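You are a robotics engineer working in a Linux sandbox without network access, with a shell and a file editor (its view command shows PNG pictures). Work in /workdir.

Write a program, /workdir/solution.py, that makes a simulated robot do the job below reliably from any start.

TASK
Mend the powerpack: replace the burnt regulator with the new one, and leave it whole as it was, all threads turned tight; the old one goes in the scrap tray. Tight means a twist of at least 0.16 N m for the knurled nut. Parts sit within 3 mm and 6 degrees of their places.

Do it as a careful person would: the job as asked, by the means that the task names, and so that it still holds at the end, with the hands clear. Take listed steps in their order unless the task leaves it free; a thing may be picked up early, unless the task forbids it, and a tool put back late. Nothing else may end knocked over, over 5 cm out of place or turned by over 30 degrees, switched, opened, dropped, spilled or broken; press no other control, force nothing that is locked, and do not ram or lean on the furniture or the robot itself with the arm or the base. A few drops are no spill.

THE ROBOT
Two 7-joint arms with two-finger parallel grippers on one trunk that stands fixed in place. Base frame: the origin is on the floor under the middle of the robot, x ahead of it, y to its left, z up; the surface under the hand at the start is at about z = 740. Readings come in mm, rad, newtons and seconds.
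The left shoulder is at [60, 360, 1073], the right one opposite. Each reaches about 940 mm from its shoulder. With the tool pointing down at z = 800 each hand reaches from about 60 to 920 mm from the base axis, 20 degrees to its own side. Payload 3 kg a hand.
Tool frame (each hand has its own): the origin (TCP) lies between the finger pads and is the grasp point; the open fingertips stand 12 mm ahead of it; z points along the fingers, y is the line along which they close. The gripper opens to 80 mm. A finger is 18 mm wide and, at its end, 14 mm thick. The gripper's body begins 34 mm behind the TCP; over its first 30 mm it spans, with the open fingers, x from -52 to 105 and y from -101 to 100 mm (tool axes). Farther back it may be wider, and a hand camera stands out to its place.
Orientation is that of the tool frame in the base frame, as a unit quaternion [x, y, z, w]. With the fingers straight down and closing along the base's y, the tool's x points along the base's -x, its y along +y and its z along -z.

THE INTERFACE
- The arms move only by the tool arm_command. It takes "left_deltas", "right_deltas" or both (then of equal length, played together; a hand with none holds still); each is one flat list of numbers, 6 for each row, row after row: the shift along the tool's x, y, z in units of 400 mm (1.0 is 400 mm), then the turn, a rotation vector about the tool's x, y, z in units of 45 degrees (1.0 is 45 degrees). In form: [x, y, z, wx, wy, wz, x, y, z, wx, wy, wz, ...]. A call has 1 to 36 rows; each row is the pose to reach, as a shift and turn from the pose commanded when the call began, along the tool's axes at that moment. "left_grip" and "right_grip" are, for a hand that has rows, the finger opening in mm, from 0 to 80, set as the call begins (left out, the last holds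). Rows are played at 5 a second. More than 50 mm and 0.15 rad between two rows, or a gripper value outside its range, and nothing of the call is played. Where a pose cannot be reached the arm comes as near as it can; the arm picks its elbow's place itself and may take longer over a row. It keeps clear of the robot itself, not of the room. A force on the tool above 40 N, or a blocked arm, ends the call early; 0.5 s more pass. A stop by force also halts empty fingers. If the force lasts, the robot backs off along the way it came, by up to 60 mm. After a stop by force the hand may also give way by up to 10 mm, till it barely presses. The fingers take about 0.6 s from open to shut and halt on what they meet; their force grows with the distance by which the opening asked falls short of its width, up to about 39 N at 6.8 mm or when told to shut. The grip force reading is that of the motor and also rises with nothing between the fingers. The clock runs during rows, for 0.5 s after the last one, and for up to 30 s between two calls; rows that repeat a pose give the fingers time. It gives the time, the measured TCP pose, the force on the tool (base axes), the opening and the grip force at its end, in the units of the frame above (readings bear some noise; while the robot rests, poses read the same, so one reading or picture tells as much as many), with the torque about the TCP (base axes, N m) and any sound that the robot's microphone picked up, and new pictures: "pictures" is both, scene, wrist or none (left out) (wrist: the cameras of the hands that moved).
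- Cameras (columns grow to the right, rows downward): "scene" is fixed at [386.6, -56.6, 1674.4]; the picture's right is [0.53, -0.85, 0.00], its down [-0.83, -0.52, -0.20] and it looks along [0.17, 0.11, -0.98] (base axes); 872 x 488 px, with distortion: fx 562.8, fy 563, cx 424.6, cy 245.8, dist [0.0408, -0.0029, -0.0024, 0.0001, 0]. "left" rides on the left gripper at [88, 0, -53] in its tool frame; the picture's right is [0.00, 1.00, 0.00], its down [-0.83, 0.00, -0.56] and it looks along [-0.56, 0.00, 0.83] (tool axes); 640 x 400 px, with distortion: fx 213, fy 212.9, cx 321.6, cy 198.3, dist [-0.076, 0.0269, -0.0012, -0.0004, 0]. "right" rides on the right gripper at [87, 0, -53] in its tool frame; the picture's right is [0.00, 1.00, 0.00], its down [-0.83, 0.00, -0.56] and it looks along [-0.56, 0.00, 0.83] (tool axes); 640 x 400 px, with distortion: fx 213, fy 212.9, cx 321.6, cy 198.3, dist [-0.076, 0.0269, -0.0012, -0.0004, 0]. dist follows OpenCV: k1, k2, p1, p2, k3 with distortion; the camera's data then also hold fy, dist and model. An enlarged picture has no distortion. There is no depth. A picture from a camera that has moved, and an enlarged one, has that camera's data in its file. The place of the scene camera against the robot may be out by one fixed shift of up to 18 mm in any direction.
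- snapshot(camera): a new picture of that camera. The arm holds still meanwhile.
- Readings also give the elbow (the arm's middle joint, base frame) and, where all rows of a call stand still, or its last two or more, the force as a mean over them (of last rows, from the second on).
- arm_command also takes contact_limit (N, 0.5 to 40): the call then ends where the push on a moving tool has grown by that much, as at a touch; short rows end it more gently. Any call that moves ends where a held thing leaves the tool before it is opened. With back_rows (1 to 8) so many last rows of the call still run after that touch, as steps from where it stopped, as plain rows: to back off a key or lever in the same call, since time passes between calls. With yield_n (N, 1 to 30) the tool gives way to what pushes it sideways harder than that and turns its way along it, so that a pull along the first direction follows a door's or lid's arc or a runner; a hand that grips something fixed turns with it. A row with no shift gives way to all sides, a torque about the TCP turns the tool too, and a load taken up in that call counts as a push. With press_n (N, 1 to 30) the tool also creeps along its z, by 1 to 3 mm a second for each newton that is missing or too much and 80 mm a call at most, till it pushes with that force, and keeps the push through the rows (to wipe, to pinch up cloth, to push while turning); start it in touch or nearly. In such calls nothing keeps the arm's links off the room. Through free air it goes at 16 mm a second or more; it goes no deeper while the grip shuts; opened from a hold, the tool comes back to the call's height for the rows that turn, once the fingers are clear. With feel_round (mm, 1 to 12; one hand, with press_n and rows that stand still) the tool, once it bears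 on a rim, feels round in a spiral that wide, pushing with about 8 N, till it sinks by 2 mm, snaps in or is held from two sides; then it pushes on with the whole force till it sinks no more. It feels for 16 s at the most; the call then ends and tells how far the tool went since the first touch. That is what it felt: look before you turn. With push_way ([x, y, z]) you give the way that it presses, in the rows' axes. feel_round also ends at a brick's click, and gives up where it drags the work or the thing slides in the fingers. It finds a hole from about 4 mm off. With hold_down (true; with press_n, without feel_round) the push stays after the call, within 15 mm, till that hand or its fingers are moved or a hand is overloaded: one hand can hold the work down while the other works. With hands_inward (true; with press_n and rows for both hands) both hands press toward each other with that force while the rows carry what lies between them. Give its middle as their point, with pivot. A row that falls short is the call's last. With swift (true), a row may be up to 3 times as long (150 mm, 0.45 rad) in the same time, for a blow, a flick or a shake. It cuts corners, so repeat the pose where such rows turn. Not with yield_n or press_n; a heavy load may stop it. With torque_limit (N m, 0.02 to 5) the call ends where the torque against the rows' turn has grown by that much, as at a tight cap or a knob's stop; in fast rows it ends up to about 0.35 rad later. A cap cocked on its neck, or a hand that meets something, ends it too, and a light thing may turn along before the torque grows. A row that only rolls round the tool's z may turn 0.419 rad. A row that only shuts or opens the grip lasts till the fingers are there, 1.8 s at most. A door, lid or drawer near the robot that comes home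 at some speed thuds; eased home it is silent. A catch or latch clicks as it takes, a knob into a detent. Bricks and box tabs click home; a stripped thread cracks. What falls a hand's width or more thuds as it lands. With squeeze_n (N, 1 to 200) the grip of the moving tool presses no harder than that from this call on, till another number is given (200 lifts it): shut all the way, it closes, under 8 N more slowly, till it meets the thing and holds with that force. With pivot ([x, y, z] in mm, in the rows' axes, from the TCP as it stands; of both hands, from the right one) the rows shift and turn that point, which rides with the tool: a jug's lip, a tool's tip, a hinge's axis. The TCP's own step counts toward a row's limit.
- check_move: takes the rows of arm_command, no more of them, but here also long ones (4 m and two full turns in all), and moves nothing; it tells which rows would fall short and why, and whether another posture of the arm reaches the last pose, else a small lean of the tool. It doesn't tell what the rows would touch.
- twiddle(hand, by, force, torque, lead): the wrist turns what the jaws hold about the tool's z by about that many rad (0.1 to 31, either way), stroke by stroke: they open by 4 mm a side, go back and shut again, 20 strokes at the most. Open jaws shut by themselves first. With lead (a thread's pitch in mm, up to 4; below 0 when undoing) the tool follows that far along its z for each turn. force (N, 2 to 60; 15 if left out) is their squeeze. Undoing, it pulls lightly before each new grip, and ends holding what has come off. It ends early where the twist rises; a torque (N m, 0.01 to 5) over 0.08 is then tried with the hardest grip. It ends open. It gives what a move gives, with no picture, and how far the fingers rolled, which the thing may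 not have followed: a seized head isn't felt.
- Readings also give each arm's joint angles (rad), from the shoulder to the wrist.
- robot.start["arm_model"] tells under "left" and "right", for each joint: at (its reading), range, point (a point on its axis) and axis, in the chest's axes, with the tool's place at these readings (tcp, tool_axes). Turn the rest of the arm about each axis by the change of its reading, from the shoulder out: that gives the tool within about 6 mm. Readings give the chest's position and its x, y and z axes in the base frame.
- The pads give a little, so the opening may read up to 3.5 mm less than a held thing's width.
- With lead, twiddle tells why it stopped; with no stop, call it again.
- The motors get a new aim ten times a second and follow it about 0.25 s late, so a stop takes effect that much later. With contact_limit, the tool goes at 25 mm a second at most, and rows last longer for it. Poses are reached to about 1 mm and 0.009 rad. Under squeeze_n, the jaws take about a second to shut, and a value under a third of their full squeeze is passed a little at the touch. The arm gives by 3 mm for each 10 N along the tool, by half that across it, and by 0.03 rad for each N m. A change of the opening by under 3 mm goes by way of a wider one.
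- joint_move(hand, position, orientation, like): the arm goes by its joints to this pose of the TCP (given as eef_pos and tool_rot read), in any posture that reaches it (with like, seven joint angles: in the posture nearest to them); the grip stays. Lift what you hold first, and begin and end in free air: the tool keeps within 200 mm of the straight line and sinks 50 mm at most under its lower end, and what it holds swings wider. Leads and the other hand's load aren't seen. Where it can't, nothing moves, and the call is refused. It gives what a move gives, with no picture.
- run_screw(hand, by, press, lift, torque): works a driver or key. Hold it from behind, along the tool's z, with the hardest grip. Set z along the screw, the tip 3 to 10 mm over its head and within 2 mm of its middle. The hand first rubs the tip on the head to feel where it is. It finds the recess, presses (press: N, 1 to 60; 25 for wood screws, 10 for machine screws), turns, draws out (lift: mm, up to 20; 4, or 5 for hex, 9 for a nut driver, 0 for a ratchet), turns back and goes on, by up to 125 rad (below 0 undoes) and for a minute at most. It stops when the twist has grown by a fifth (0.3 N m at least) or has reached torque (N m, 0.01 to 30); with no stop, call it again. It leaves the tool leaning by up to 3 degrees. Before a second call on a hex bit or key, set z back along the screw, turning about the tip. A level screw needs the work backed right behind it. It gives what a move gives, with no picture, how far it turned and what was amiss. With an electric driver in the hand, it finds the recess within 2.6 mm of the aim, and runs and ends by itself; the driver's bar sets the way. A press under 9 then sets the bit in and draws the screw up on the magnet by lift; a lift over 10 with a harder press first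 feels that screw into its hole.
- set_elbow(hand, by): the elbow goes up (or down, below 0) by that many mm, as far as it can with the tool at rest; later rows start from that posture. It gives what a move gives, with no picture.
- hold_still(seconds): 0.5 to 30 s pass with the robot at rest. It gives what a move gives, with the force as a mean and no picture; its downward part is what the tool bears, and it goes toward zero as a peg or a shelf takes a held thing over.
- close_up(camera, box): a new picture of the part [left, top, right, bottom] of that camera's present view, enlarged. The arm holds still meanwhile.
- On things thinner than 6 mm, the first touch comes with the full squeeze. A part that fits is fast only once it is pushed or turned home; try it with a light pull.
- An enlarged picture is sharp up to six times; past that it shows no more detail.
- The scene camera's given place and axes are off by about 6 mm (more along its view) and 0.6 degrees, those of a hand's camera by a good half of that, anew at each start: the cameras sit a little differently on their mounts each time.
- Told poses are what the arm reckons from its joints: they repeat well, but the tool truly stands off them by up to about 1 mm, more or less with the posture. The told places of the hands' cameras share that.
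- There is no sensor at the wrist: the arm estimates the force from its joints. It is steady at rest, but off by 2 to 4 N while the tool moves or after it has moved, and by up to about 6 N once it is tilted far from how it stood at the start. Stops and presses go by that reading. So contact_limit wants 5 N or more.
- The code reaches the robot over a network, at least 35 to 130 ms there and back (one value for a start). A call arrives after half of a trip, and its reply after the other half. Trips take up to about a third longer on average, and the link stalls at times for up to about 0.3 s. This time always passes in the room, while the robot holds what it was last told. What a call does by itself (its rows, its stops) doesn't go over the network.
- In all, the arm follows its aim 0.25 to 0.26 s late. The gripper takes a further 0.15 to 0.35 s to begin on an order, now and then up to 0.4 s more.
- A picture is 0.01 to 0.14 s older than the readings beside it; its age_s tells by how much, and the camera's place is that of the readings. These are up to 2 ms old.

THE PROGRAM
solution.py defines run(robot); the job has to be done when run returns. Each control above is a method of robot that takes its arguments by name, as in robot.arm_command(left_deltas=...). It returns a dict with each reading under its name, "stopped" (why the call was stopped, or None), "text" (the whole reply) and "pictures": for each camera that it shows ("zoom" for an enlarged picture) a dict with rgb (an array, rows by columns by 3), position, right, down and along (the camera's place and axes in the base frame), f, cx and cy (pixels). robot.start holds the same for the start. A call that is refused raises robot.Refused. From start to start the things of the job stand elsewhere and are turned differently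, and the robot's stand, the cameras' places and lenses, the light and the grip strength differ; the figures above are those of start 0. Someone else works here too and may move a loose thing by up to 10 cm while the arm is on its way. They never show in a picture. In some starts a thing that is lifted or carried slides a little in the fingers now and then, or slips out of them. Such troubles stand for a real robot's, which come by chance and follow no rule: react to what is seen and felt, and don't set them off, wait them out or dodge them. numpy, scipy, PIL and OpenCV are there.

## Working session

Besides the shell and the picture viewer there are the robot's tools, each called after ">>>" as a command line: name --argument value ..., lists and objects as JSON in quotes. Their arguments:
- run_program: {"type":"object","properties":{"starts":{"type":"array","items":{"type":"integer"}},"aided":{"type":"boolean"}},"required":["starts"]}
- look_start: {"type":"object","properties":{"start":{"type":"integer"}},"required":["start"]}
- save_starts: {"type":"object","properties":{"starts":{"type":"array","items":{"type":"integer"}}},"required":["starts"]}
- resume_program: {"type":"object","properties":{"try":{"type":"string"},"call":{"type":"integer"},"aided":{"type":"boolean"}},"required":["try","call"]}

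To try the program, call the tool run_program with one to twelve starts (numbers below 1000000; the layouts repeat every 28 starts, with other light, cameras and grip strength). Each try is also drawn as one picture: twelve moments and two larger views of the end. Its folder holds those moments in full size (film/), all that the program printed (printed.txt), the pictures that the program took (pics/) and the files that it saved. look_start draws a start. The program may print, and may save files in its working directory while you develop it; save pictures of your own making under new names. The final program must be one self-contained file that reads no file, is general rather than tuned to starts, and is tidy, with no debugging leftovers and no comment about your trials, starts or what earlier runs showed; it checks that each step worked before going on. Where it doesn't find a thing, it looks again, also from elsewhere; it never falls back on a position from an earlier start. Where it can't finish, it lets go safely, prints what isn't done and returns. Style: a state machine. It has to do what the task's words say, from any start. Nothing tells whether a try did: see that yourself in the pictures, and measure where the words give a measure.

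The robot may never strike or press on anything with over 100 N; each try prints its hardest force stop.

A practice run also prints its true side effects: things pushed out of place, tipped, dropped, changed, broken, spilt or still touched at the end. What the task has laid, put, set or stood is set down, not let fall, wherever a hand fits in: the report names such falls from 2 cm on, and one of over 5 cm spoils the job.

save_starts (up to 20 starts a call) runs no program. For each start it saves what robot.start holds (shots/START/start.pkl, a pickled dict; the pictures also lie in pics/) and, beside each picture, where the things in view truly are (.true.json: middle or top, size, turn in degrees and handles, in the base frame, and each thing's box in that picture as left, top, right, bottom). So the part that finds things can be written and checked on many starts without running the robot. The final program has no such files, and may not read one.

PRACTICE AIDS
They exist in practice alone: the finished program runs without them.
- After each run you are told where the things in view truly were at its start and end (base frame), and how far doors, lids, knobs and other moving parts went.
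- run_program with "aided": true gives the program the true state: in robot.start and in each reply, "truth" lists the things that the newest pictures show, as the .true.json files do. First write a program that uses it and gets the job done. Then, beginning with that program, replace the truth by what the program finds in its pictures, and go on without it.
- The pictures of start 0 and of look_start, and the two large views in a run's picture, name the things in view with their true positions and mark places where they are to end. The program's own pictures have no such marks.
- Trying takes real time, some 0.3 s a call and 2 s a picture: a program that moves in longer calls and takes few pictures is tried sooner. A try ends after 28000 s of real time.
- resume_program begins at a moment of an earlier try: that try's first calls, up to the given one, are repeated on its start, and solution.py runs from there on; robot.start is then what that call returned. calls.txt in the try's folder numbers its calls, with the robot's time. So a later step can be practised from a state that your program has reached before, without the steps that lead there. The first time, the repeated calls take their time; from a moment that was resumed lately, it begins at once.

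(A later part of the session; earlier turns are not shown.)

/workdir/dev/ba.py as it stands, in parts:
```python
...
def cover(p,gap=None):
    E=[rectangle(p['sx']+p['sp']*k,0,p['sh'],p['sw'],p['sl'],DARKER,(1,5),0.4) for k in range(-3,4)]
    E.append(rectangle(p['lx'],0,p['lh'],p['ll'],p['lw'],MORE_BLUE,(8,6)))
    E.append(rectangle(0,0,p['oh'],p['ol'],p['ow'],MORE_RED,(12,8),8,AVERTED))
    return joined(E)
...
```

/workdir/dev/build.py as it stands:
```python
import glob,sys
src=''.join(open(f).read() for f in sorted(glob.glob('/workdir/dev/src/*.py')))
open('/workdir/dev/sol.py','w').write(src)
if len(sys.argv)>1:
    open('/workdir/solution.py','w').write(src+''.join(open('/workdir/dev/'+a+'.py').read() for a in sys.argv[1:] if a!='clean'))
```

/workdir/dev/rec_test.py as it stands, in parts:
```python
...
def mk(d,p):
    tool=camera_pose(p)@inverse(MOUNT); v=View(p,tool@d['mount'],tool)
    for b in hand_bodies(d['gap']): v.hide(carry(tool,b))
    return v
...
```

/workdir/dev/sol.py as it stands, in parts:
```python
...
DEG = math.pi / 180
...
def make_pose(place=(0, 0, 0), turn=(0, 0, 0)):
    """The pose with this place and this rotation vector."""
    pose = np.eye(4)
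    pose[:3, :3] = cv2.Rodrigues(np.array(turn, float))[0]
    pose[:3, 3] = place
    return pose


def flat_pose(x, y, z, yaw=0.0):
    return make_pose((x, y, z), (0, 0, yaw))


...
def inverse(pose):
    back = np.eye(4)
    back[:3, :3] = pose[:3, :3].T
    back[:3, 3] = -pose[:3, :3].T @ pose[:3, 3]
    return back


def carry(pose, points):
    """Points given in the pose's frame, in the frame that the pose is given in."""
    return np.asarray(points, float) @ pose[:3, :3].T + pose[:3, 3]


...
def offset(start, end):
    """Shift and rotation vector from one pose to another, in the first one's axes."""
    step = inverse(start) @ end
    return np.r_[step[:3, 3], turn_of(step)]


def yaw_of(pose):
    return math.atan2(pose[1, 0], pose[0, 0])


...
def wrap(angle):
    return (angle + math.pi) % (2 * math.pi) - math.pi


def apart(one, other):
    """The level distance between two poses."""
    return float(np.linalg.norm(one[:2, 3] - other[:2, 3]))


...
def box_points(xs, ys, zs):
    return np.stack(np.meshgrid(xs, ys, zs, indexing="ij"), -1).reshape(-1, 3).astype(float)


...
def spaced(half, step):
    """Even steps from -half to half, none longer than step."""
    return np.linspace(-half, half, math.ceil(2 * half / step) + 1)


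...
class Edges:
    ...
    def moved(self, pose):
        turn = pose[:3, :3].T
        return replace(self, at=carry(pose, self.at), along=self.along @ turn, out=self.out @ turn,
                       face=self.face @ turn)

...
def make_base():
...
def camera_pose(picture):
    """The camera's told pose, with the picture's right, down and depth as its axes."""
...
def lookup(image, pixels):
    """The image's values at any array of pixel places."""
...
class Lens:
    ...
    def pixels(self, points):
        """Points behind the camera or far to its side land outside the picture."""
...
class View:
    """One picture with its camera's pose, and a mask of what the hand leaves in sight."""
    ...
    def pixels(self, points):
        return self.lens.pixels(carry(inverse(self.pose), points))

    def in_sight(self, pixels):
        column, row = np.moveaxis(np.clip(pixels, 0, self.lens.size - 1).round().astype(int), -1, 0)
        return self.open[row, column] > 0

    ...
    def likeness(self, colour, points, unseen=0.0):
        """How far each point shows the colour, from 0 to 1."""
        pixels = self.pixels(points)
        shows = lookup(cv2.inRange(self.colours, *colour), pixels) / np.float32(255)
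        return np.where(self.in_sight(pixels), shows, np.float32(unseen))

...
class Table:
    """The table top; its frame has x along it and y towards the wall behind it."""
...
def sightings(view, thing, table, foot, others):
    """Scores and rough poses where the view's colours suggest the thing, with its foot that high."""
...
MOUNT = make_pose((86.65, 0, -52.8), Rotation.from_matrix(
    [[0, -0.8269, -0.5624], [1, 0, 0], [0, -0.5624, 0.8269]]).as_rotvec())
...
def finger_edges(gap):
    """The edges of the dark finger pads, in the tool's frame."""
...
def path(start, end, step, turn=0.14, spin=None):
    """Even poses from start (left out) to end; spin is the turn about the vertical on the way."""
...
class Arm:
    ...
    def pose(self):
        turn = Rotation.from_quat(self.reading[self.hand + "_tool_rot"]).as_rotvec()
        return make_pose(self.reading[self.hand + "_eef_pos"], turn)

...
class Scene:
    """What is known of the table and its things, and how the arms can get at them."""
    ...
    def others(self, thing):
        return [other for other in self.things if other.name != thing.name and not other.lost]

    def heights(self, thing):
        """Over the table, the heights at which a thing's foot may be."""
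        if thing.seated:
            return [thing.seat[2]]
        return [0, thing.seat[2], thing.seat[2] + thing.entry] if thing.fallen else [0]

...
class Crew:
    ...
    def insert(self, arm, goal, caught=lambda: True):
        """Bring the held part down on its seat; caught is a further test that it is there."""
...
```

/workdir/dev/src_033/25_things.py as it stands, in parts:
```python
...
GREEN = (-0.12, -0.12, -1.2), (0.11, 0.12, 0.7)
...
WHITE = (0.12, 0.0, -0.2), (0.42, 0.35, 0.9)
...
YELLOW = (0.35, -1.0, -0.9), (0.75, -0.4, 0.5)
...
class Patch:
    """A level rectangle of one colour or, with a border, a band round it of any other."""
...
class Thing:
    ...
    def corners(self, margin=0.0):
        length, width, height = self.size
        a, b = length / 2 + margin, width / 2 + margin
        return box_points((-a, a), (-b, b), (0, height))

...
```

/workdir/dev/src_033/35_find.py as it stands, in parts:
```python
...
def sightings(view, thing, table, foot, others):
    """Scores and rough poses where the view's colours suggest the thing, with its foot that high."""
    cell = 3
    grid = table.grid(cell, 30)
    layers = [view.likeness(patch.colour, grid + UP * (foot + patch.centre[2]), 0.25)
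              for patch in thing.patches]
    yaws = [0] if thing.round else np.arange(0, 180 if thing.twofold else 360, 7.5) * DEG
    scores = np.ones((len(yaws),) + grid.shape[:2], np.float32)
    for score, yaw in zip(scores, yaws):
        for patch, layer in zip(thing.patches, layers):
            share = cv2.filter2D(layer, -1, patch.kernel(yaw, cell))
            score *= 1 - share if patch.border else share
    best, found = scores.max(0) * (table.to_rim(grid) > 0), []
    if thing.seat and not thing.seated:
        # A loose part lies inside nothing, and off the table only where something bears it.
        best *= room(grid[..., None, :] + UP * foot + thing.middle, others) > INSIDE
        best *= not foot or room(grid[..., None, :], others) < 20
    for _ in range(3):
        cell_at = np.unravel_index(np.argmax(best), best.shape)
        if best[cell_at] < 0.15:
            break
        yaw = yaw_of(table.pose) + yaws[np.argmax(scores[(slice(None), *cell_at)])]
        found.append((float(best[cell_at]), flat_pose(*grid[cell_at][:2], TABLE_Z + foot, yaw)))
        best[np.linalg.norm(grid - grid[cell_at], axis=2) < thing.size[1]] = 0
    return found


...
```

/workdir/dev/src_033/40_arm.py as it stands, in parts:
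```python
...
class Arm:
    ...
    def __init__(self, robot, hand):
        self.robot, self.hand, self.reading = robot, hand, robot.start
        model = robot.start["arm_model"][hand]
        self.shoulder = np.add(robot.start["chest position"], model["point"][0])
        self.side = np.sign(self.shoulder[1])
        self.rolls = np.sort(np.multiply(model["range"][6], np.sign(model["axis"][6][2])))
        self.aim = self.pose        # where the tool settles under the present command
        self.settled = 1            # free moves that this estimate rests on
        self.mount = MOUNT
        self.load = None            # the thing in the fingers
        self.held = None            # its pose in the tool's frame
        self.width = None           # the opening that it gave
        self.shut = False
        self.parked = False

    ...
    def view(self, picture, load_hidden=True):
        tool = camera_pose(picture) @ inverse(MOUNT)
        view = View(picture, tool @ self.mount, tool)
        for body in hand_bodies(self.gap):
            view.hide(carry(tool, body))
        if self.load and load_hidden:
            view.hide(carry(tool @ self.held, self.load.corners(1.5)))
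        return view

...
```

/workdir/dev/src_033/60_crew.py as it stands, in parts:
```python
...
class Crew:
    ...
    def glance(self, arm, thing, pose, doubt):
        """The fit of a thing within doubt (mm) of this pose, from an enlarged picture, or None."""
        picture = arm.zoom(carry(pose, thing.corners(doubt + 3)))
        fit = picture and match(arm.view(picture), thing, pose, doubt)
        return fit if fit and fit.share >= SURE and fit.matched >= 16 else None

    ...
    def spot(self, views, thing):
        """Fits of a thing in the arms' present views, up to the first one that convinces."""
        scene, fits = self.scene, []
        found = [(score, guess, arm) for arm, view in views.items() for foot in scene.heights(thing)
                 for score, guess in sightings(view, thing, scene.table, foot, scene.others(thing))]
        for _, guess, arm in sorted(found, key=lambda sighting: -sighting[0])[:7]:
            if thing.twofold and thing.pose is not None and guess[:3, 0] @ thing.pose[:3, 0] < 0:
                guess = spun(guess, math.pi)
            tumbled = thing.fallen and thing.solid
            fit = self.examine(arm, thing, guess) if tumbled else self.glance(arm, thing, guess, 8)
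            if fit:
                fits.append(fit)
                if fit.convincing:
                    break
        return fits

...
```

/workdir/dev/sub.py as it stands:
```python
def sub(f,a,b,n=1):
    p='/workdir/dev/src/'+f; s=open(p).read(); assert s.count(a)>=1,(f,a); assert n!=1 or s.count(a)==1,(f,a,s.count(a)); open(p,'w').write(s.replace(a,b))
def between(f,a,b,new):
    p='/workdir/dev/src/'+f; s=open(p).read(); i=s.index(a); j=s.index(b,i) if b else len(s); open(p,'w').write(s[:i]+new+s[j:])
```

View /workdir/view/m.png

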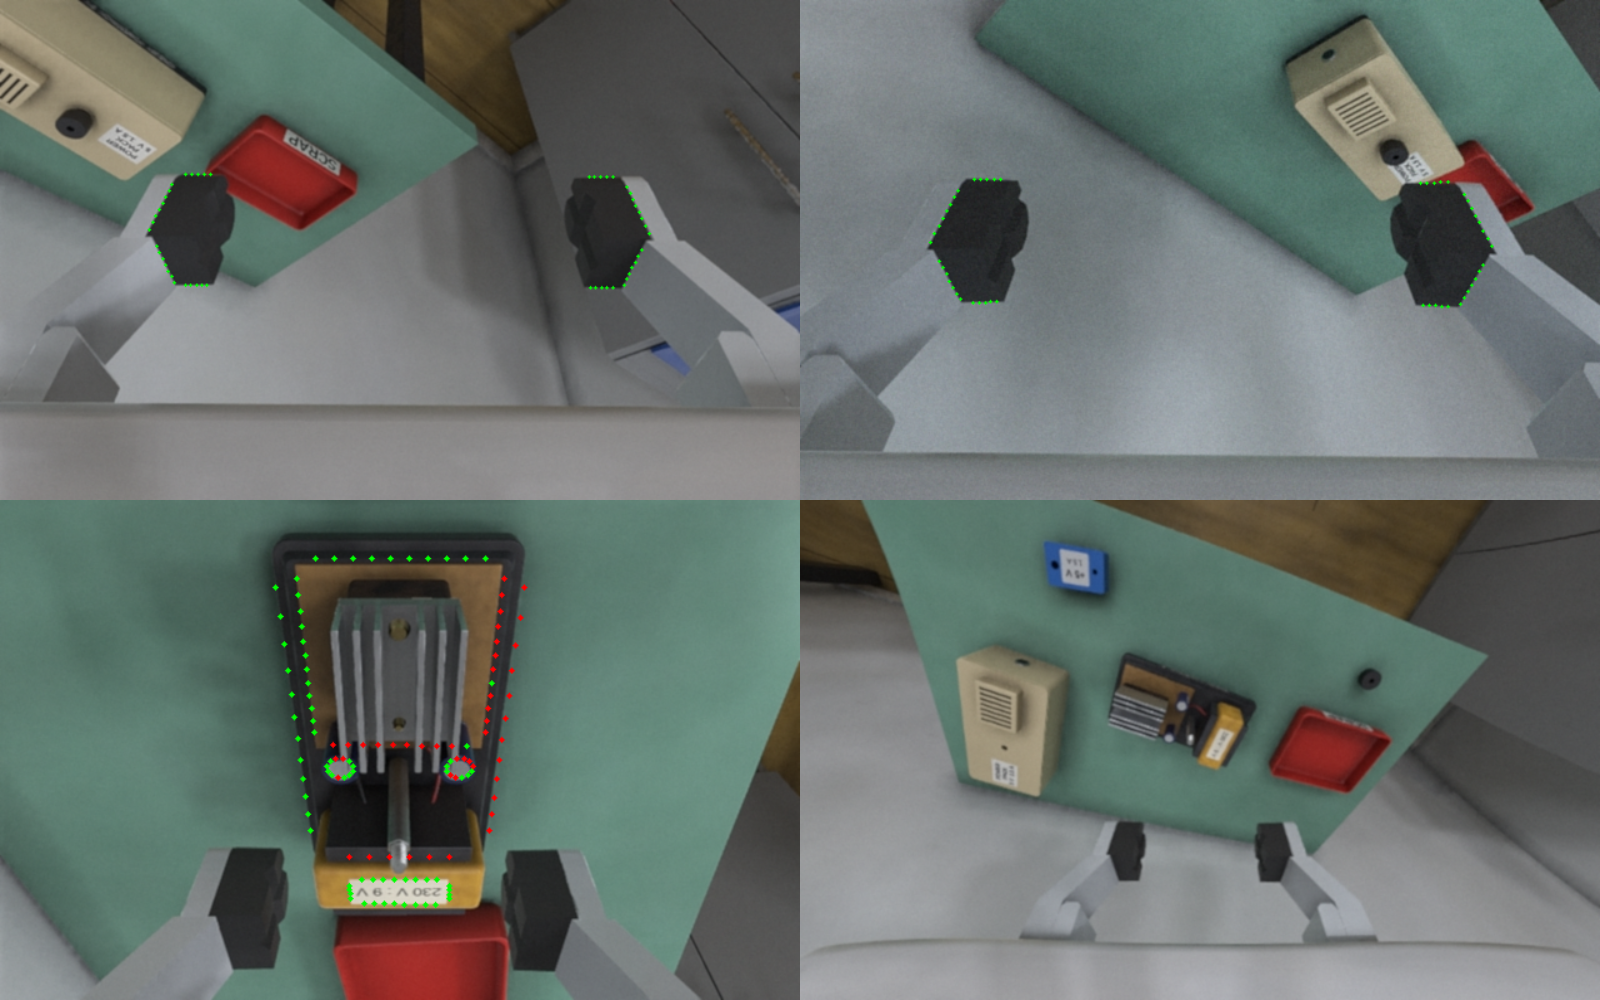

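```bash
cd /workdir; cat > /tmp/c.py <<'E'
import sys; sys.path.insert(0,'/workdir/dev')
from rec_test import *
import json
FREE=(8,8,12,.003,.003,.1)
for f in sorted(glob.glob('runs/034_start226/gl_*.pkl')+glob.glob('runs/034_start226/hold_*.pkl'),key=lambda f:int(f[-7:-4])):
    d=pickle.load(open(f,'rb')); m=offset(MOUNT,d['mount'])
    if m[2]>-5: continue
    sc=Scene([]); th={t.name:t for t in sc.things}[d['thing']]; t=d['truth'][{'cover':'powerpack cover'}.get(th.name,th.name)]
    v=mk(d,d['pic']); true=flat_pose(*t['centre'][:2],t['foot_top_z'][0],t['yaw']*DEG)
    fit=v.fit(th.edges,true,FREE,(4,3,3,2.5,2,1.5,1,.7,.5)); e=v.pose[:3,:3].T@(fit.pose[:3,3]-true[:3,3]); dist=(inverse(v.pose)@true)[:3,3]
    print(f[-12:],th.name,'%d/%d'%(fit.matched,fit.shown),'at',np.round(dist),'err cam',np.round(e,1),'base',np.round(fit.pose[:3,3]-true[:3,3],1),'gap',d['gap'])
    if 'hold' in f or 1:
        edges=finger_edges(d['gap']).moved(inverse(MOUNT)); w=View(d['pic'],np.eye(4))
        ff=w.fit(edges,inverse(inverse(MOUNT)@d['mount']),(2.5,2.5,4,.0035,.0035,.0035)); print('      fingers',ff.matched,ff.shown,np.round(offset(np.eye(4),inverse(ff.pose))[:3],1))
E
python3 /tmp/c.py; cat runs/034_start226/pics/000_left.json; echo; cat runs/034_start226/pics/000_right.json; echo; cat runs/034_start226/pics/001_zoom.json
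```

```text
6/gl_129.pkl powerpack base 107/122 at [ -0.   6. 227.] err cam [ 0.2 -0.3  3.9] base [ 1.4  1.4 -3.4] gap 47.1
      fingers 50 50 [ 0.8 -0.4 -9.1]
6/gl_226.pkl heat sink 105/106 at [ -3. -23. 182.] err cam [ 0.5 -0.5  4.4] base [-1.3 -1.8 -3.9] gap 47.1
      fingers 0 0 [ 0.9 -0.2 -9. ]
6/gl_228.pkl heat sink 106/106 at [ -2.  13. 131.] err cam [ 0.8 -0.1  4.7] base [-1.5 -2.3 -3.9] gap 47.1
      fingers 22 22 [ 0.9 -0.3 -9. ]
hold_232.pkl heat sink 83/88 at [ -1.  28. 113.] err cam [ 0.5 -0.3  4.4] base [-1.4 -1.8 -3.8] gap 37.5
      fingers 48 50 [ 0.8 -0.3 -8.8]
6/gl_256.pkl heat sink 106/106 at [ -3.  -5. 195.] err cam [0.1 0.1 4.4] base [-1.4 -1.3 -4. ] gap 46.5
      fingers 0 0 [ 0.9 -0.2 -9. ]
6/gl_258.pkl heat sink 106/106 at [ -1.  22. 138.] err cam [ 0.  -0.   4.8] base [-1.5 -1.4 -4.4] gap 46.5
      fingers 27 27 [ 0.9 -0.2 -8.8]
6/gl_260.pkl heat sink 106/106 at [ -1.  22. 138.] err cam [0.1 0.  4.8] base [-1.5 -1.4 -4.3] gap 46.5
      fingers 31 31 [ 0.9 -0.3 -8.8]
6/gl_261.pkl heat sink 49/49 at [ -1.  22. 138.] err cam [ 0.1 -0.1  4.5] base [-1.3 -1.3 -4.1] gap 46.5
      fingers 17 17 [ 1.2 -0.5 -9.7]
6/gl_262.pkl heat sink 0/0 at [ -1.  22. 138.] err cam [0. 0. 0.] base [0. 0. 0.] gap 46.5
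      fingers 0 0 [ 0.9 -0.2 -9. ]
6/gl_266.pkl heat sink 104/106 at [-200. -187.  233.] err cam [-0.2 -0.6  4.2] base [ 1.6 -1.1 -3.8] gap 46.5
      fingers 0 0 [ 0.9 -0.2 -9. ]
6/gl_388.pkl new regulator 75/75 at [ -1. -17. 184.] err cam [ 0.6 -0.6  3.7] base [-0.5 -1.6 -3.4] gap 42.5
      fingers 0 0 [ 0.9 -0.2 -9. ]
6/gl_390.pkl new regulator 75/75 at [ -1.  20. 130.] err cam [ 0.  -0.4  4.1] base [-1.1 -1.6 -3.6] gap 42.5
      fingers 25 25 [ 0.9 -0.2 -8.8]
6/gl_392.pkl new regulator 75/75 at [ -0.  20. 130.] err cam [ 0.  -0.4  4. ] base [-1.1 -1.5 -3.6] gap 42.5
      fingers 26 26 [ 0.9 -0.2 -8.8]
6/gl_398.pkl new regulator 72/72 at [ -4. -19. 185.] err cam [ 0.3 -0.1  4. ] base [ 2.  -1.1 -3.3] gap 60.5
      fingers 0 0 [ 0.9 -0.2 -9. ]
6/gl_400.pkl new regulator 72/72 at [ -1.  21. 132.] err cam [ 0.3 -0.1  4.2] base [ 2.  -1.2 -3.5] gap 60.5
      fingers 0 0 [ 0.9 -0.2 -9. ]
hold_404.pkl new regulator 64/64 at [ -1.  36. 115.] err cam [ 0.5 -0.5  3.9] base [ 1.8 -0.6 -3.5] gap 51.5
      fingers 45 50 [ 0.8 -0.2 -9.1]
hold_417.pkl new regulator 60/60 at [ -1.  32. 110.] err cam [ 0.5 -0.7  4.5] base [ 0.8  1.9 -4.1] gap 33.5
      fingers 48 50 [ 0.8 -0.3 -9.1]
hold_431.pkl new regulator 62/62 at [ -1.  32. 108.] err cam [0.3 0.2 4. ] base [-2.2  1.2 -3.2] gap 51.5
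      fingers 48 50 [ 0.8 -0.3 -8.8]
hold_445.pkl new regulator 59/59 at [ -1.  29. 107.] err cam [0.  0.2 3.9] base [ 1.5  2.  -3. ] gap 33.5
      fingers 47 50 [ 0.8 -0.3 -8.9]
hold_458.pkl new regulator 62/62 at [ -0.  29. 113.] err cam [-0.5  0.   4. ] base [ 1.2 -1.5 -3.6] gap 51.5
      fingers 44 50 [ 0.8 -0.3 -9.1]
{"position": [469.8, 250.0, 1073.2], "right": [-0.001, 1.0, -0.0005], "down": [0.8264, 0.0011, 0.5631], "along": [0.5631, 0.0002, -0.8264], "f": 213.0, "cx": 321.6, "cy": 198.3, "fy": 212.9, "dist": [-0.076, 0.0269, -0.0012, -0.0004, 0], "model": "radial", "age_s": 0.031}
{"position": [409.3, -177.5, 1108.7], "right": [-0.0007, 1.0, -0.0005], "down": [0.8263, 0.0009, 0.5633], "along": [0.5633, -0.0001, -0.8263], "f": 213.0, "cx": 321.6, "cy": 198.3, "fy": 212.9, "dist": [-0.076, 0.0269, -0.0012, -0.0004, 0], "model": "radial", "age_s": 0.04}
{"position": [469.9, 249.8, 1073.3], "right": [-0.0001, 1.0, -0.0004], "down": [0.8264, 0.0003, 0.5631], "along": [0.5631, -0.0003, -0.8264], "f": 376.3, "cx": 322.5, "cy": 33.3, "age_s": 0.031}
```

```bash
cd /workdir; cat > /tmp/c.py <<'E'
import sys; sys.path.insert(0,'/workdir/dev')
from rec_test import *
import json,re
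for f in sorted(glob.glob('shots/*/start.pkl'))[:48]:
    s=pickle.load(open(f,'rb')); out=[]
    for h in('left','right'):
        tool=make_pose(s[h+'_eef_pos'],Rotation.from_quat(s[h+'_tool_rot']).as_rotvec())
        o=offset(MOUNT,inverse(tool)@camera_pose(s['pictures'][h])); out.append(np.round(o*[1,1,1,57,57,57],1))
    if max(np.abs(o).max() for o in out)>.5: print(f,*out)
print('done')
E
python3 /tmp/c.py; ls runs/034_start226 | grep -v pkl; head -5 runs/034_start226/calls.txt | cut -c1-300; sed -n '/#10 /p;/#13 /p' runs/034_start226/log.txt | cut -c1-120; python3 - <<'E'
import json,glob,sys; sys.path.insert(0,'/workdir/dev')
from sol import *
for n in range(8,13):
    for f in glob.glob('/workdir/runs/034_start226/pics/%03d_*.json'%n):
        p=json.load(open(f)); print(f[-13:],np.round((camera_pose(p)@inverse(MOUNT))[:3,3],1))
E
```

```text
shots/0/start.pkl [ 0.1 -1.9  0.2 -0.1  0.   0. ] [ 0.7  0.2 -0.2 -0.1  0.   0. ]
shots/22/start.pkl [ 0.3  0.3  0.1  0.1 -0.   0.1] [-0.6  0.6 -0.1  0.1  0.1 -0. ]
shots/24/start.pkl [ 0.1  0.1  0.2 -0.  -0.1  0.1] [ 0.7 -0.  -0.3 -0.  -0.   0.1]
shots/25/start.pkl [-0.  -0.1  0.2  0.  -0.   0. ] [ 0.6  0.  -0.3 -0.  -0.1  0. ]
shots/8/start.pkl [-0.1  0.1  0.2  0.1 -0.1 -0. ] [ 0.4  0.1  1.5  0.1 -0.1 -0. ]
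shots/901/start.pkl [-0.3 -0.1  0.6  0.1  0.  -0. ] [-0.2 -0.  -0.2  0.1  0.  -0. ]
shots/904/start.pkl [ 0.3 -0.4  0.1  0.   0.   0. ] [ 0.6  0.3  0.1  0.1 -0.  -0.1]
shots/905/start.pkl [-0.1  0.2  0.2  0.   0.1  0. ] [ 0.1  0.6 -0.1  0.   0.1 -0. ]
shots/906/start.pkl [ 0.1  0.1  0.2  0.1 -0.1 -0. ] [ 0.2  0.6  0.1  0.1 -0.1  0. ]
shots/918/start.pkl [-0.3 -0.   0.5 -0.1 -0.   0. ] [-0.3  0.6  0.1 -0.   0.  -0. ]
done
calls.txt
film
film.png
log.txt
pics
printed.txt
solution.py
1 0.1 s close_up
2 0.3 s close_up
3 0.4 s snapshot
4 0.5 s snapshot
5 1.8 s close_up
  11.4 #10   l 5 {} [726.6 -5.5 890.2] yaw -18 F [0.8 -0.5 1.1] Tz 0.10 gap 31.9 0.1 J[0.2 1.0 0.5 1.2 -0.5 1.1 -2.8] E[
  13.1 #13   l 4 {} [726.2 -8.9 840.2] yaw -18 F [-0.1 1.3 0.9] Tz 0.19 gap 31.9 0.1 J[0.2 1.0 0.5 1.2 -0.5 1.1 -2.7] E[
```

>>> save_starts --starts '[226,199,233,138]'

```text
shots/226: start.pkl, pics/000_scene.true.json, pics/000_right.true.json, pics/000_left.true.json
shots/199: start.pkl, pics/000_scene.true.json, pics/000_right.true.json, pics/000_left.true.json
shots/233: start.pkl, pics/000_scene.true.json, pics/000_right.true.json, pics/000_left.true.json
shots/138: start.pkl, pics/000_scene.true.json, pics/000_right.true.json, pics/000_left.true.json
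```

```bash
cd /workdir; cat > /tmp/c.py <<'E'
import sys; sys.path.insert(0,'/workdir/dev')
from rec_test import *
for n in (226,199,233,138,0,8):
    s=pickle.load(open(f'shots/{n}/start.pkl','rb')); out=[]
    for h in('left','right'):
        tool=make_pose(s[h+'_eef_pos'],Rotation.from_quat(s[h+'_tool_rot']).as_rotvec())
        o=offset(MOUNT,inverse(tool)@camera_pose(s['pictures'][h])); out.append(np.round(o*[1,1,1,57,57,57],1))
    print(n,*out)
E
python3 /tmp/c.py; ls runs/034_start226/pics | sed -n 17,30p; grep -n "#1[0-4] " runs/034_start226/log.txt | cut -c1-110
```

```text
226 [-0.3 -0.4  3.9 -0.   0.  -0.1] [-0.3  0.1 -0.4 -0.1 -0.  -0.1]
199 [ 0.2  0.   0.4 -0.   0.1 -0. ] [ 0.3  0.3  0.2 -0.1  0.  -0.1]
233 [-0.1 -0.   0.1 -0.  -0.  -0. ] [ 0.3  0.3 -0.3 -0.  -0.   0. ]
138 [-0.1  0.1  0.1  0.   0.   0. ] [ 0.3  0.5 -0.3 -0.   0.  -0. ]
0 [ 0.1 -1.9  0.2 -0.1  0.   0. ] [ 0.7  0.2 -0.2 -0.1  0.   0. ]
8 [-0.1  0.1  0.2  0.1 -0.1 -0. ] [ 0.4  0.1  1.5  0.1 -0.1 -0. ]
006_zoom.json
006_zoom.png
007_zoom.json
007_zoom.png
013_zoom.json
013_zoom.png
014_zoom.json
014_zoom.png
016_zoom.json
016_zoom.png
122_zoom.json
122_zoom.png
125_zoom.json
125_zoom.png
15:  11.4 #10   l 5 {} [726.6 -5.5 890.2] yaw -18 F [0.8 -0.5 1.1] Tz 0.10 gap 31.9 0.1 J[0.2 1.0 0.5 1.2 -0.5
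16:  11.4 #11 glance cover share 0.65/139  m35 step [1.0 -1.9 -0.5] -0.4 ERR [1.0 1.3 -0.9] yaw -0.2 tilt 0.5/
17:  11.4 #12 glance knurled nut share 0.89/46  m19 step [-0.5 -0.9 -0.0] 0.0 ERR [0.4 0.1 -0.3] yaw 0.0 tilt 
18:  13.1 #13   l 4 {} [726.2 -8.9 840.2] yaw -18 F [-0.1 1.3 0.9] Tz 0.19 gap 31.9 0.1 J[0.2 1.0 0.5 1.2 -0.5
19:  13.1 #14 glance knurled nut share 0.70/47  m9 step [1.0 -0.8 -0.0] 0.0 ERR [1.4 -0.8 -0.4] yaw 0.0 tilt 0
```

```bash
cd /workdir; cat > /tmp/c.py <<'E'
import sys; sys.path.insert(0,'/workdir/dev')
from rec_test import *
s=pickle.load(open('shots/226/start.pkl','rb'))
print({k:v for k,v in s.items() if k not in('pictures','arm_model','text')}); print({k:v for k,v in s['pictures']['left'].items() if k!='rgb'})
print(s['text'][:1500] if 'text' in s else '')
O=[]
for f in sorted(glob.glob('shots/*/start.pkl')):
    s=pickle.load(open(f,'rb'))
    for h in('left','right'):
        tool=make_pose(s[h+'_eef_pos'],Rotation.from_quat(s[h+'_tool_rot']).as_rotvec())
        O.append(offset(MOUNT,inverse(tool)@camera_pose(s['pictures'][h]))*[1,1,1,57.3,57.3,57.3])
O=np.array(O); print(len(O),np.round(np.median(O,0),2),np.round(np.percentile(np.abs(O),[50,90,100],axis=0),2))
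E
python3 /tmp/c.py
```

```text
{'stopped': None, 'clock': 0.0, 'left_eef_pos': [554.6, 250.3, 1023.8], 'left_tool_rot': [0.0, 1.0, 0.0, 0.0], 'left_wrist_force': [0.0, 0.0, 0.0], 'left_ft_torque': [0.0, 0.0, 0.0], 'left_finger_gap': 80.0, 'left_gripper_force': 0.0, 'left_joint angles': [0.094, -0.068, 0.124, 2.276, 0.01, 0.932, 0.211], 'left_elbow': [119.1, 344.1, 1394.0], 'right_eef_pos': [496.1, -177.2, 1055.5], 'right_tool_rot': [0.0, 1.0, 0.0, 0.0], 'right_wrist_force': [0.0, 0.0, 0.0], 'right_ft_torque': [0.0, 0.0, 0.0], 'right_finger_gap': 80.0, 'right_gripper_force': 0.2, 'right_joint angles': [0.283, -0.206, 0.11, 2.342, 0.026, 1.004, 0.375], 'right_elbow': [73.0, -347.0, 1399.0], 'chest position': [-0.0, 0.2, 1072.8], 'chest axes': [[1.0, 0.0004, 0.0], [-0.0004, 1.0, 0.0], [0.0, 0.0, 1.0]]}
{'position': array([ 469.8,  250. , 1073.2]), 'right': array([-1.e-03,  1.e+00, -5.e-04]), 'down': array([0.8264, 0.0011, 0.5631]), 'along': array([ 5.631e-01,  2.000e-04, -8.264e-01]), 'f': 213.0, 'cx': 321.6, 'cy': 198.3, 'fy': 212.9, 'dist': array([-0.076 ,  0.0269, -0.0012, -0.0004,  0.    ]), 'model': 'radial', 'age_s': 0.031}
clock: 0.0
left_eef_pos: [554.6, 250.3, 1023.8]
left_tool_rot: [0.0, 1.0, 0.0, 0.0]
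left_wrist_force: [0.0, 0.0, 0.0]
left_ft_torque: [0.0, 0.0, 0.0]
left_finger_gap: 80.0
left_gripper_force: 0.0
left_joint angles: [0.094, -0.068, 0.124, 2.276, 0.01, 0.932, 0.211]
left_elbow: [119.1, 344.1, 1394.0]
right_eef_pos: [496.1, -177.2, 1055.5]
right_tool_rot: [0.0, 1.0, 0.0, 0.0]
right_wrist_force: [0.0, 0.0, 0.0]
right_ft_torque: [0.0, 0.0, 0.0]
right_finger_gap: 80.0
right_gripper_force: 0.2
right_joint angles: [0.283, -0.206, 0.11, 2.342, 0.026, 1.004, 0.375]
right_elbow: [73.0, -347.0, 1399.0]
chest position: [-0.0, 0.2, 1072.8]
chest axes: [[1.0, 0.0004, 0.0], [-0.0004, 1.0, 0.0], [0.0, 0.0, 1.0]]
104 [ 0.08 -0.01  0.02  0.    0.   -0.01] [[0.18 0.15 0.19 0.04 0.04 0.04]
 [0.43 0.39 0.41 0.09 0.09 0.1 ]
 [0.74 1.87 3.85 0.13 0.13 0.18]]
```

```bash
cd /workdir; python3 - <<'E'
import sys; sys.path.insert(0,'/workdir/dev')
from sub import *
sub('40_arm.py','''        self.mount = MOUNT
''','''        self.mount = MOUNT          # how the camera truly sits on the tool
        self.told = inverse(MOUNT)  # the tool's pose in the frame that the pictures are told in
        self.told[:3, 3] = carry(inverse(camera_pose(robot.start["pictures"][hand])), self.pose[:3, 3])
''')
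sub('40_arm.py','tool = camera_pose(picture) @ inverse(MOUNT)','tool = camera_pose(picture) @ self.told')
E
python3 dev/build.py; cat > /tmp/c.py <<'E'
import sys; sys.path.insert(0,'/workdir/dev')
from rec_test import *
import json
def load(p):
    d=json.load(open(p+'.json')); d['rgb']=cv2.imread(p+'.png')[...,::-1].copy(); return d
base=make_base(); pose=flat_pose(715.5,-18.5,740,-140.5*DEG)
for n in '156_left 159_left 161_left 163_left 167_right 169_right 171_right'.split():
    p=load('runs/034_start226/pics/'+n); m=MOUNT@make_pose((.9,-.2,-12.9) if 'left' in n else (-1.2,1.7,1.3)); v=mk(dict(mount=m,gap=47),p); out=[]
    for pa in base.patches[:3]:
        pts=carry(pose,box_points(spaced(pa.size[0]/2,2),spaced(pa.size[1]/2,2),[0])+pa.centre)
        out.append(round(float(v.likeness(pa.colour,pts).mean()),2))
    cols=[np.round(np.median(lookup(v.colours,v.pixels(carry(pose,np.array(q,float)))),0),2) for q in ([(-48,0,56),(-45,15,56),(-52,-15,56),(-53,5,56),(-43,-5,56)],[(-48,28,56),(-48,-28,56),(-58,0,56)],[(36,30,18),(36,-30,18),(60,30,18),(60,-30,18)])]
    print(n,out,*cols)
E
python3 /tmp/c.py; grep -h "spot powerpack base" runs/0[23]*/log.txt | awk '{print $6=="NOTHING"}' | sort | uniq -c; ls dev
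```

```text
156_left [0.66, 0.3, 0.27] [0.3  0.02 0.51] [ 0.53 -0.65  0.11] [ 0.5  -0.27 -0.52]
159_left [0.67, 0.32, 0.31] [0.31 0.02 0.42] [ 0.49 -0.54  0.01] [ 0.39 -0.09 -0.17]
161_left [0.64, 0.36, 0.32] [0.31 0.02 0.45] [ 0.52 -0.6   0.1 ] [ 0.38 -0.12 -0.25]
163_left [0.68, 0.36, 0.33] [0.3  0.03 0.51] [ 0.47 -0.48  0.13] [ 0.38 -0.07 -0.4 ]
167_right [0.65, 0.39, 0.29] [0.31 0.02 0.46] [ 0.51 -0.63  0.13] [ 0.37 -0.06 -0.52]
169_right [0.52, 0.29, 0.32] [0.32 0.   0.49] [ 0.5  -0.65  0.17] [ 0.5  -0.25 -0.29]
171_right [0.69, 0.36, 0.28] [0.31 0.03 0.49] [ 0.52 -0.63  0.12] [ 0.39 -0.09 -0.2 ]
      7 1
audit.py
ba.py
ba1.pkl
ba2.py
ba3.py
base.py
build.py
cal1.py
col.py
colstat.py
drops.py
ex_test.py
hold_test.py
holds.py
hook.py
joints.py
kin_test.py
ld_test.py
lean.py
m1.py
m2.py
mont.py
mounts.pkl
plan_all.py
plan_test.py
rec_test.py
rect.py
show.py
showhand.py
showld.py
sol.py
src
src_021
src_033
sub.py
sum.py
t.py
t2.py
tab.py
tight_stat.py
tips.py
torque.py
```

```bash
cd /workdir; cat > dev/base_test.py <<'E'
import sys; sys.path.insert(0,'/workdir/dev')
from rec_test import *
import json
def load(p):
    d=json.load(open(p+'.json')); d['rgb']=cv2.imread(p+'.png')[...,::-1].copy(); return d
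def one(f):
    d=pickle.load(open(f,'rb')); sc=Scene([]); table=Table(*d['table']); v=mk(d,d['wide']); P=d['poses']
    if 'powerpack cover' in d['truth'] and abs(d['truth']['powerpack cover']['foot_top_z'][0]-740)>3: return None
    pose=P['powerpack base'][0]
    if not v.in_sight(v.pixels(carry(pose,[(-48,0,56),(70,0,18),(36,30,18),(36,-30,18),(-48,30,56),(-48,-30,56)]))).all(): return None
    found=sightings(v,sc.base,table,0,[])
    e=[(s,apart(g,pose),abs(wrap(yaw_of(g)-yaw_of(pose)))/DEG) for s,g in found]
    return f,e,np.linalg.norm(v.pose[:3,3]-pose[:3,3]),P['heat sink'][1]
if __name__=='__main__':
    R=[r for r in Pool(2).map(one,sorted(glob.glob('runs/0[2-9]*/fall_*.pkl'))) if r]
    print(len(R),'none',sum(not r[1] for r in R),'with sink',sum(bool(r[3]) for r in R))
    E=np.array([r[1][0] for r in R if r[1]]); print(np.round(np.percentile(E,[0,10,50,90,100],axis=0),2).T)
    for r in R:
        if not r[1] or r[1][0][1]>8 or r[1][0][2]>6: print(r[0][5:],np.round(r[1],2).tolist(),round(r[2]),r[3])
E
grep -n "poses" dev/drops.py; python3 dev/base_test.py | head -20
```

```text
6:def _play2(self, poses, grip=None, free=True, **o):
9:        if k < len(poses):
11:            if k: _play(self, poses[:k], None, free, **o)
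13:            _play(self, poses[k:k + 4], round(self.gap + 3.6), free, **o)
16:        _drop["rows"] -= len(poses)
17:    return _play(self, poses, grip, free, **o)
22:    k = dict(thing=part.name, mount=arm.mount, gap=arm.gap, table=(job.scene.table.pose, job.scene.table.half), poses={x.name: (x.pose, x.seated, x.lost) for x in job.scene.things})
86 none 38 with sink 0
[[0.15 0.17 0.21 0.24 0.26]
 [0.33 0.86 1.72 3.1  6.87]
 [0.03 0.06 1.78 3.16 4.46]]
022_start0/fall_bur_336.pkl [] 334 False
022_start0/fall_bur_357.pkl [] 303 False
022_start0/fall_cov_535.pkl [] 231 False
022_start0/fall_cov_538.pkl [] 260 False
022_start0/fall_hea_474.pkl [] 397 False
022_start0/fall_hea_485.pkl [] 397 False
022_start0/fall_new_428.pkl [] 227 False
022_start0/fall_new_431.pkl [] 395 False
022_start1/fall_bur_263.pkl [] 374 False
022_start10/fall_bur_253.pkl [] 346 False
022_start10/fall_bur_264.pkl [] 210 False
022_start10/fall_bur_290.pkl [] 347 False
022_start3/fall_cov_499.pkl [] 250 False
022_start3/fall_cov_502.pkl [] 331 False
022_start3/fall_cov_505.pkl [] 244 False
022_start3/fall_cov_508.pkl [] 211 False
```

```bash
cd /workdir; python3 - <<'E'
import sys; sys.path.insert(0,'/workdir/dev')
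from sub import *
between('25_things.py','    patches = [Patch(WHITE, (-48, 0, 56), (14, 36))','    blocks = [(0, 0, 164, 88, 18)','''    patches = [Patch(WHITE, (-48, 0, 56), (14, 36)),
               *(Patch(YELLOW, (-48, 27 * side, 55), (18, 10)) for side in (-1, 1)),
               *(Patch(GREEN, (68, 35 * side, 12), (0, 0), 9) for side in (-1, 1))]
''')
E
python3 dev/build.py; cat > dev/base_test.py <<'E'
import sys; sys.path.insert(0,'/workdir/dev')
from rec_test import *
import json
def one(f):
    d=pickle.load(open(f,'rb')); sc=Scene([]); table=Table(*d['table']); v=mk(d,d['wide']); P=d['poses']; out=[]
    for x in sc.things: x.pose,x.seated,x.lost=P.get(x.name,(None,False,True))
    for th in sc.things:
        t=d['truth'].get({'cover':'powerpack cover'}.get(th.name,th.name))
        if th.lost or th.name==d['thing'] or not t or t['tilt']>2 or (th.seated and th is not sc.cover) or (th is sc.base and (sc.cover.seated or d['thing']=='cover')): continue
        pose=flat_pose(*t['centre'][:2],t['foot_top_z'][0],t['yaw']*DEG); foot=sc.heights(th)[0]
        if abs(pose[2,3]-740-foot)>3 or not v.in_sight(v.pixels(carry(pose,th.corners()))).all(): continue
        found=sightings(v,th,table,foot,sc.others(th)); m=math.pi if th.twofold else 2*math.pi
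        e=[(s,apart(g,pose),0 if th.round else abs((yaw_of(g)-yaw_of(pose)+m/2)%m-m/2)/DEG) for s,g in found]
        e=[x+(k,) for k,x in enumerate(e) if x[1]<25]
        out.append((th.name,f,e,np.linalg.norm(v.pose[:3,3]-pose[:3,3])))
    return out
if __name__=='__main__':
    A=[r for o in Pool(2).map(one,sorted(glob.glob('runs/0[2-9]*/fall_*.pkl'))) for r in o]
    for n in sorted({r[0] for r in A}):
        R=[r for r in A if r[0]==n]; E=np.array([r[2][0] for r in R if r[2]])
        print(n,len(R),'none',sum(not r[2] for r in R),'score,dist,yaw,rank',np.round(np.percentile(E,[0,10,50,90,100],axis=0),2).T.tolist())
        print('    ',[(r[1][5:-4],np.round(r[2],1).tolist(),round(r[3])) for r in R if not r[2] or r[2][0][1]>9 or (r[2][0][2]>7 and n in('cover','powerpack base'))][:8])
E
python3 dev/base_test.py
cat > /tmp/c.py <<'E'
import sys; sys.path.insert(0,'/workdir/dev')
from rec_test import *
import json
def load(p):
    d=json.load(open(p+'.json')); d['rgb']=cv2.imread(p+'.png')[...,::-1].copy(); return d
base=make_base(); pose=flat_pose(715.5,-18.5,740,-140.5*DEG); table=Table(flat_pose(680,0,740,.8),(400,250))
for n in '156_left 159_left 161_left 163_left 167_right 169_right 171_right'.split():
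    p=load('runs/034_start226/pics/'+n); m=MOUNT@make_pose((.9,-.2,-12.9) if 'left' in n else (-1.2,1.7,1.3)); v=mk(dict(mount=m,gap=47),p)
    print(n,[(round(s,2),round(apart(g,pose)),round(wrap(yaw_of(g)-yaw_of(pose))/DEG)) for s,g in sightings(v,base,table,0,[])])
E
python3 /tmp/c.py
```

```text
burnt regulator 18 none 2 score,dist,yaw,rank [[0.34, 0.59, 0.85, 0.86, 0.87], [1.23, 1.23, 1.23, 3.75, 12.78], [3.67, 3.67, 3.67, 4.08, 78.17], [0.0, 0.0, 0.0, 0.0, 0.0]]
     [('022_start3/fall_cov_499', [], 264), ('022_start3/fall_cov_505', [[0.3, 12.8, 78.2, 0.0]], 210), ('022_start3/fall_cov_508', [], 224)]
cover 89 none 0 score,dist,yaw,rank [[0.24, 0.34, 0.72, 0.88, 0.98], [0.3, 0.69, 3.51, 6.78, 10.16], [0.03, 0.23, 2.77, 6.45, 10.46], [0.0, 0.0, 0.0, 0.0, 0.0]]
     [('022_start9/fall_bur_294', [[0.5, 10.2, 10.5, 0.0]], 241)]
heat sink 41 none 0 score,dist,yaw,rank [[0.61, 0.96, 0.97, 1.0, 1.0], [0.82, 1.24, 6.7, 11.84, 22.65], [0.23, 1.05, 2.71, 4.73, 10.5], [0.0, 0.0, 0.0, 0.0, 1.0]]
     [('022_start0/fall_bur_308', [[1.0, 12.8, 2.7, 0.0]], 352), ('022_start0/fall_new_407', [[1.0, 10.1, 2.7, 0.0]], 370), ('022_start10/fall_bur_264', [[0.7, 16.1, 4.7, 1.0]], 367), ('022_start3/fall_new_348', [[1.0, 9.2, 0.3, 0.0]], 293), ('022_start5/fall_new_375', [[0.9, 9.7, 7.7, 0.0]], 201), ('022_start7/fall_bur_257', [[1.0, 10.5, 1.1, 0.0]], 437), ('022_start7/fall_bur_280', [[1.0, 10.5, 1.1, 0.0]], 437), ('022_start7/fall_bur_308', [[1.0, 10.5, 1.1, 0.0]], 260)]
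knurled nut 36 none 2 score,dist,yaw,rank [[0.7, 0.78, 0.86, 0.89, 0.92], [0.43, 0.89, 2.04, 5.22, 5.58], [0.0, 0.0, 0.0, 0.0, 0.0], [0.0, 0.0, 0.0, 0.0, 1.0]]
     [('022_start3/fall_cov_508', [], 307), ('022_start9/fall_bur_294', [], 360)]
new regulator 87 none 0 score,dist,yaw,rank [[0.42, 0.8, 0.84, 0.9, 0.93], [0.23, 0.29, 1.83, 3.36, 23.81], [0.36, 0.77, 1.4, 6.89, 51.73], [0.0, 0.0, 0.0, 0.0, 0.0]]
     [('022_start10/fall_knu_147', [[0.8, 23.8, 47.8, 0.0], [0.2, 12.0, 25.3, 1.0]], 384), ('022_start10/fall_knu_196', [[0.8, 22.0, 47.8, 0.0], [0.2, 15.1, 72.2, 1.0]], 410), ('022_start5/fall_bur_331', [[0.8, 20.3, 51.7, 0.0]], 414), ('022_start7/fall_knu_150', [[0.8, 16.0, 8.6, 0.0]], 345), ('022_start7/fall_knu_181', [[0.8, 9.3, 8.6, 0.0]], 422), ('022_start7/fall_knu_184', [[0.8, 9.3, 8.6, 0.0]], 345), ('022_start7/fall_knu_197', [[0.8, 9.3, 8.6, 0.0]], 345)]
powerpack base 44 none 3 score,dist,yaw,rank [[0.44, 0.48, 0.65, 0.81, 0.87], [0.44, 1.26, 1.52, 6.05, 7.01], [0.23, 0.23, 1.33, 4.79, 7.73], [0.0, 0.0, 0.0, 0.0, 0.0]]
     [('022_start5/fall_new_441', [[0.8, 5.1, 7.7, 0.0]], 319), ('022_start7/fall_hea_399', [], 335), ('022_start7/fall_hea_420', [], 336), ('022_start7/fall_new_378', [], 335)]
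scrap tray 122 none 5 score,dist,yaw,rank [[0.25, 0.4, 0.8, 0.92, 0.95], [0.81, 1.0, 3.55, 7.79, 23.38], [0.03, 0.05, 1.1, 4.0, 4.4], [0.0, 0.0, 0.0, 0.0, 0.0]]
     [('022_start10/fall_knu_175', [[0.6, 9.2, 0.2, 0.0]], 318), ('022_start15/fall_knu_120', [[0.7, 9.9, 0.0, 0.0]], 379), ('022_start3/fall_cov_499', [[0.7, 12.3, 0.2, 0.0]], 319), ('022_start3/fall_hea_415', [[0.6, 16.2, 4.3, 0.0]], 281), ('022_start3/fall_hea_442', [[0.6, 16.2, 4.3, 0.0]], 280), ('022_start3/fall_new_306', [[0.6, 15.8, 4.3, 0.0]], 281), ('022_start3/fall_new_339', [[0.7, 9.5, 3.2, 0.0]], 314), ('022_start3/fall_new_370', [[0.6, 13.7, 4.3, 0.0]], 283)]
156_left [(0.64, 2, -1), (0.61, 93, -174)]
159_left [(0.73, 96, 179), (0.72, 1, -1)]
161_left [(0.58, 96, 179), (0.56, 1, -1)]
163_left [(0.71, 96, 179), (0.69, 1, -1)]
167_right [(0.65, 96, 179), (0.6, 1, -1)]
169_right [(0.44, 97, 179), (0.41, 3, -1)]
171_right [(0.75, 96, 179), (0.68, 1, -1)]
```

```bash
cd /workdir; python3 - <<'E'
import sys; sys.path.insert(0,'/workdir/dev')
from sub import *
sub('35_find.py','< thing.size[1]] = 0','< thing.size[1] / 2 + 15] = 0')
sub('60_crew.py','self.glance(arm, thing, guess, 8)','self.glance(arm, thing, guess, 12)')
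E
python3 dev/build.py; cat > /tmp/c.py <<'E'
import sys; sys.path.insert(0,'/workdir/dev')
from rec_test import *
ims=[]
for f in ('022_start7/fall_hea_399','022_start7/fall_new_378'):
    d=pickle.load(open('runs/'+f+'.pkl','rb')); v=mk(d,d['wide']); base=make_base(); pose=d['poses']['powerpack base'][0]
    img=d['wide']['rgb'][...,::-1].copy()
    for pa in base.patches:
        pts=carry(pose,box_points(spaced(pa.size[0]/2+pa.border+.1,2),spaced(pa.size[1]/2+pa.border+.1,2),[0])+pa.centre)
        print(f,round(float(v.likeness(pa.colour,pts).mean()),2),np.round(np.median(lookup(v.colours,v.pixels(pts)),0),2))
    ims.append(img)
cv2.imwrite('view/m.png',np.hstack(ims))
E
python3 /tmp/c.py
```

```text
022_start7/fall_hea_399 0.46 [ 0.07  0.38 -0.05]
022_start7/fall_hea_399 0.36 [ 0.41 -0.06 -0.45]
022_start7/fall_hea_399 0.12 [ 0.28  0.16 -0.13]
022_start7/fall_hea_399 0.02 [ 0.38 -0.   -0.77]
022_start7/fall_hea_399 0.11 [ 0.49 -0.25 -0.08]
022_start7/fall_new_378 0.4 [-0.03  0.46 -0.21]
022_start7/fall_new_378 0.45 [ 0.48 -0.26 -0.42]
022_start7/fall_new_378 0.19 [ 0.28  0.14 -0.09]
022_start7/fall_new_378 0.03 [ 0.36  0.03 -0.88]
022_start7/fall_new_378 0.05 [ 0.51 -0.29 -0.06]
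```

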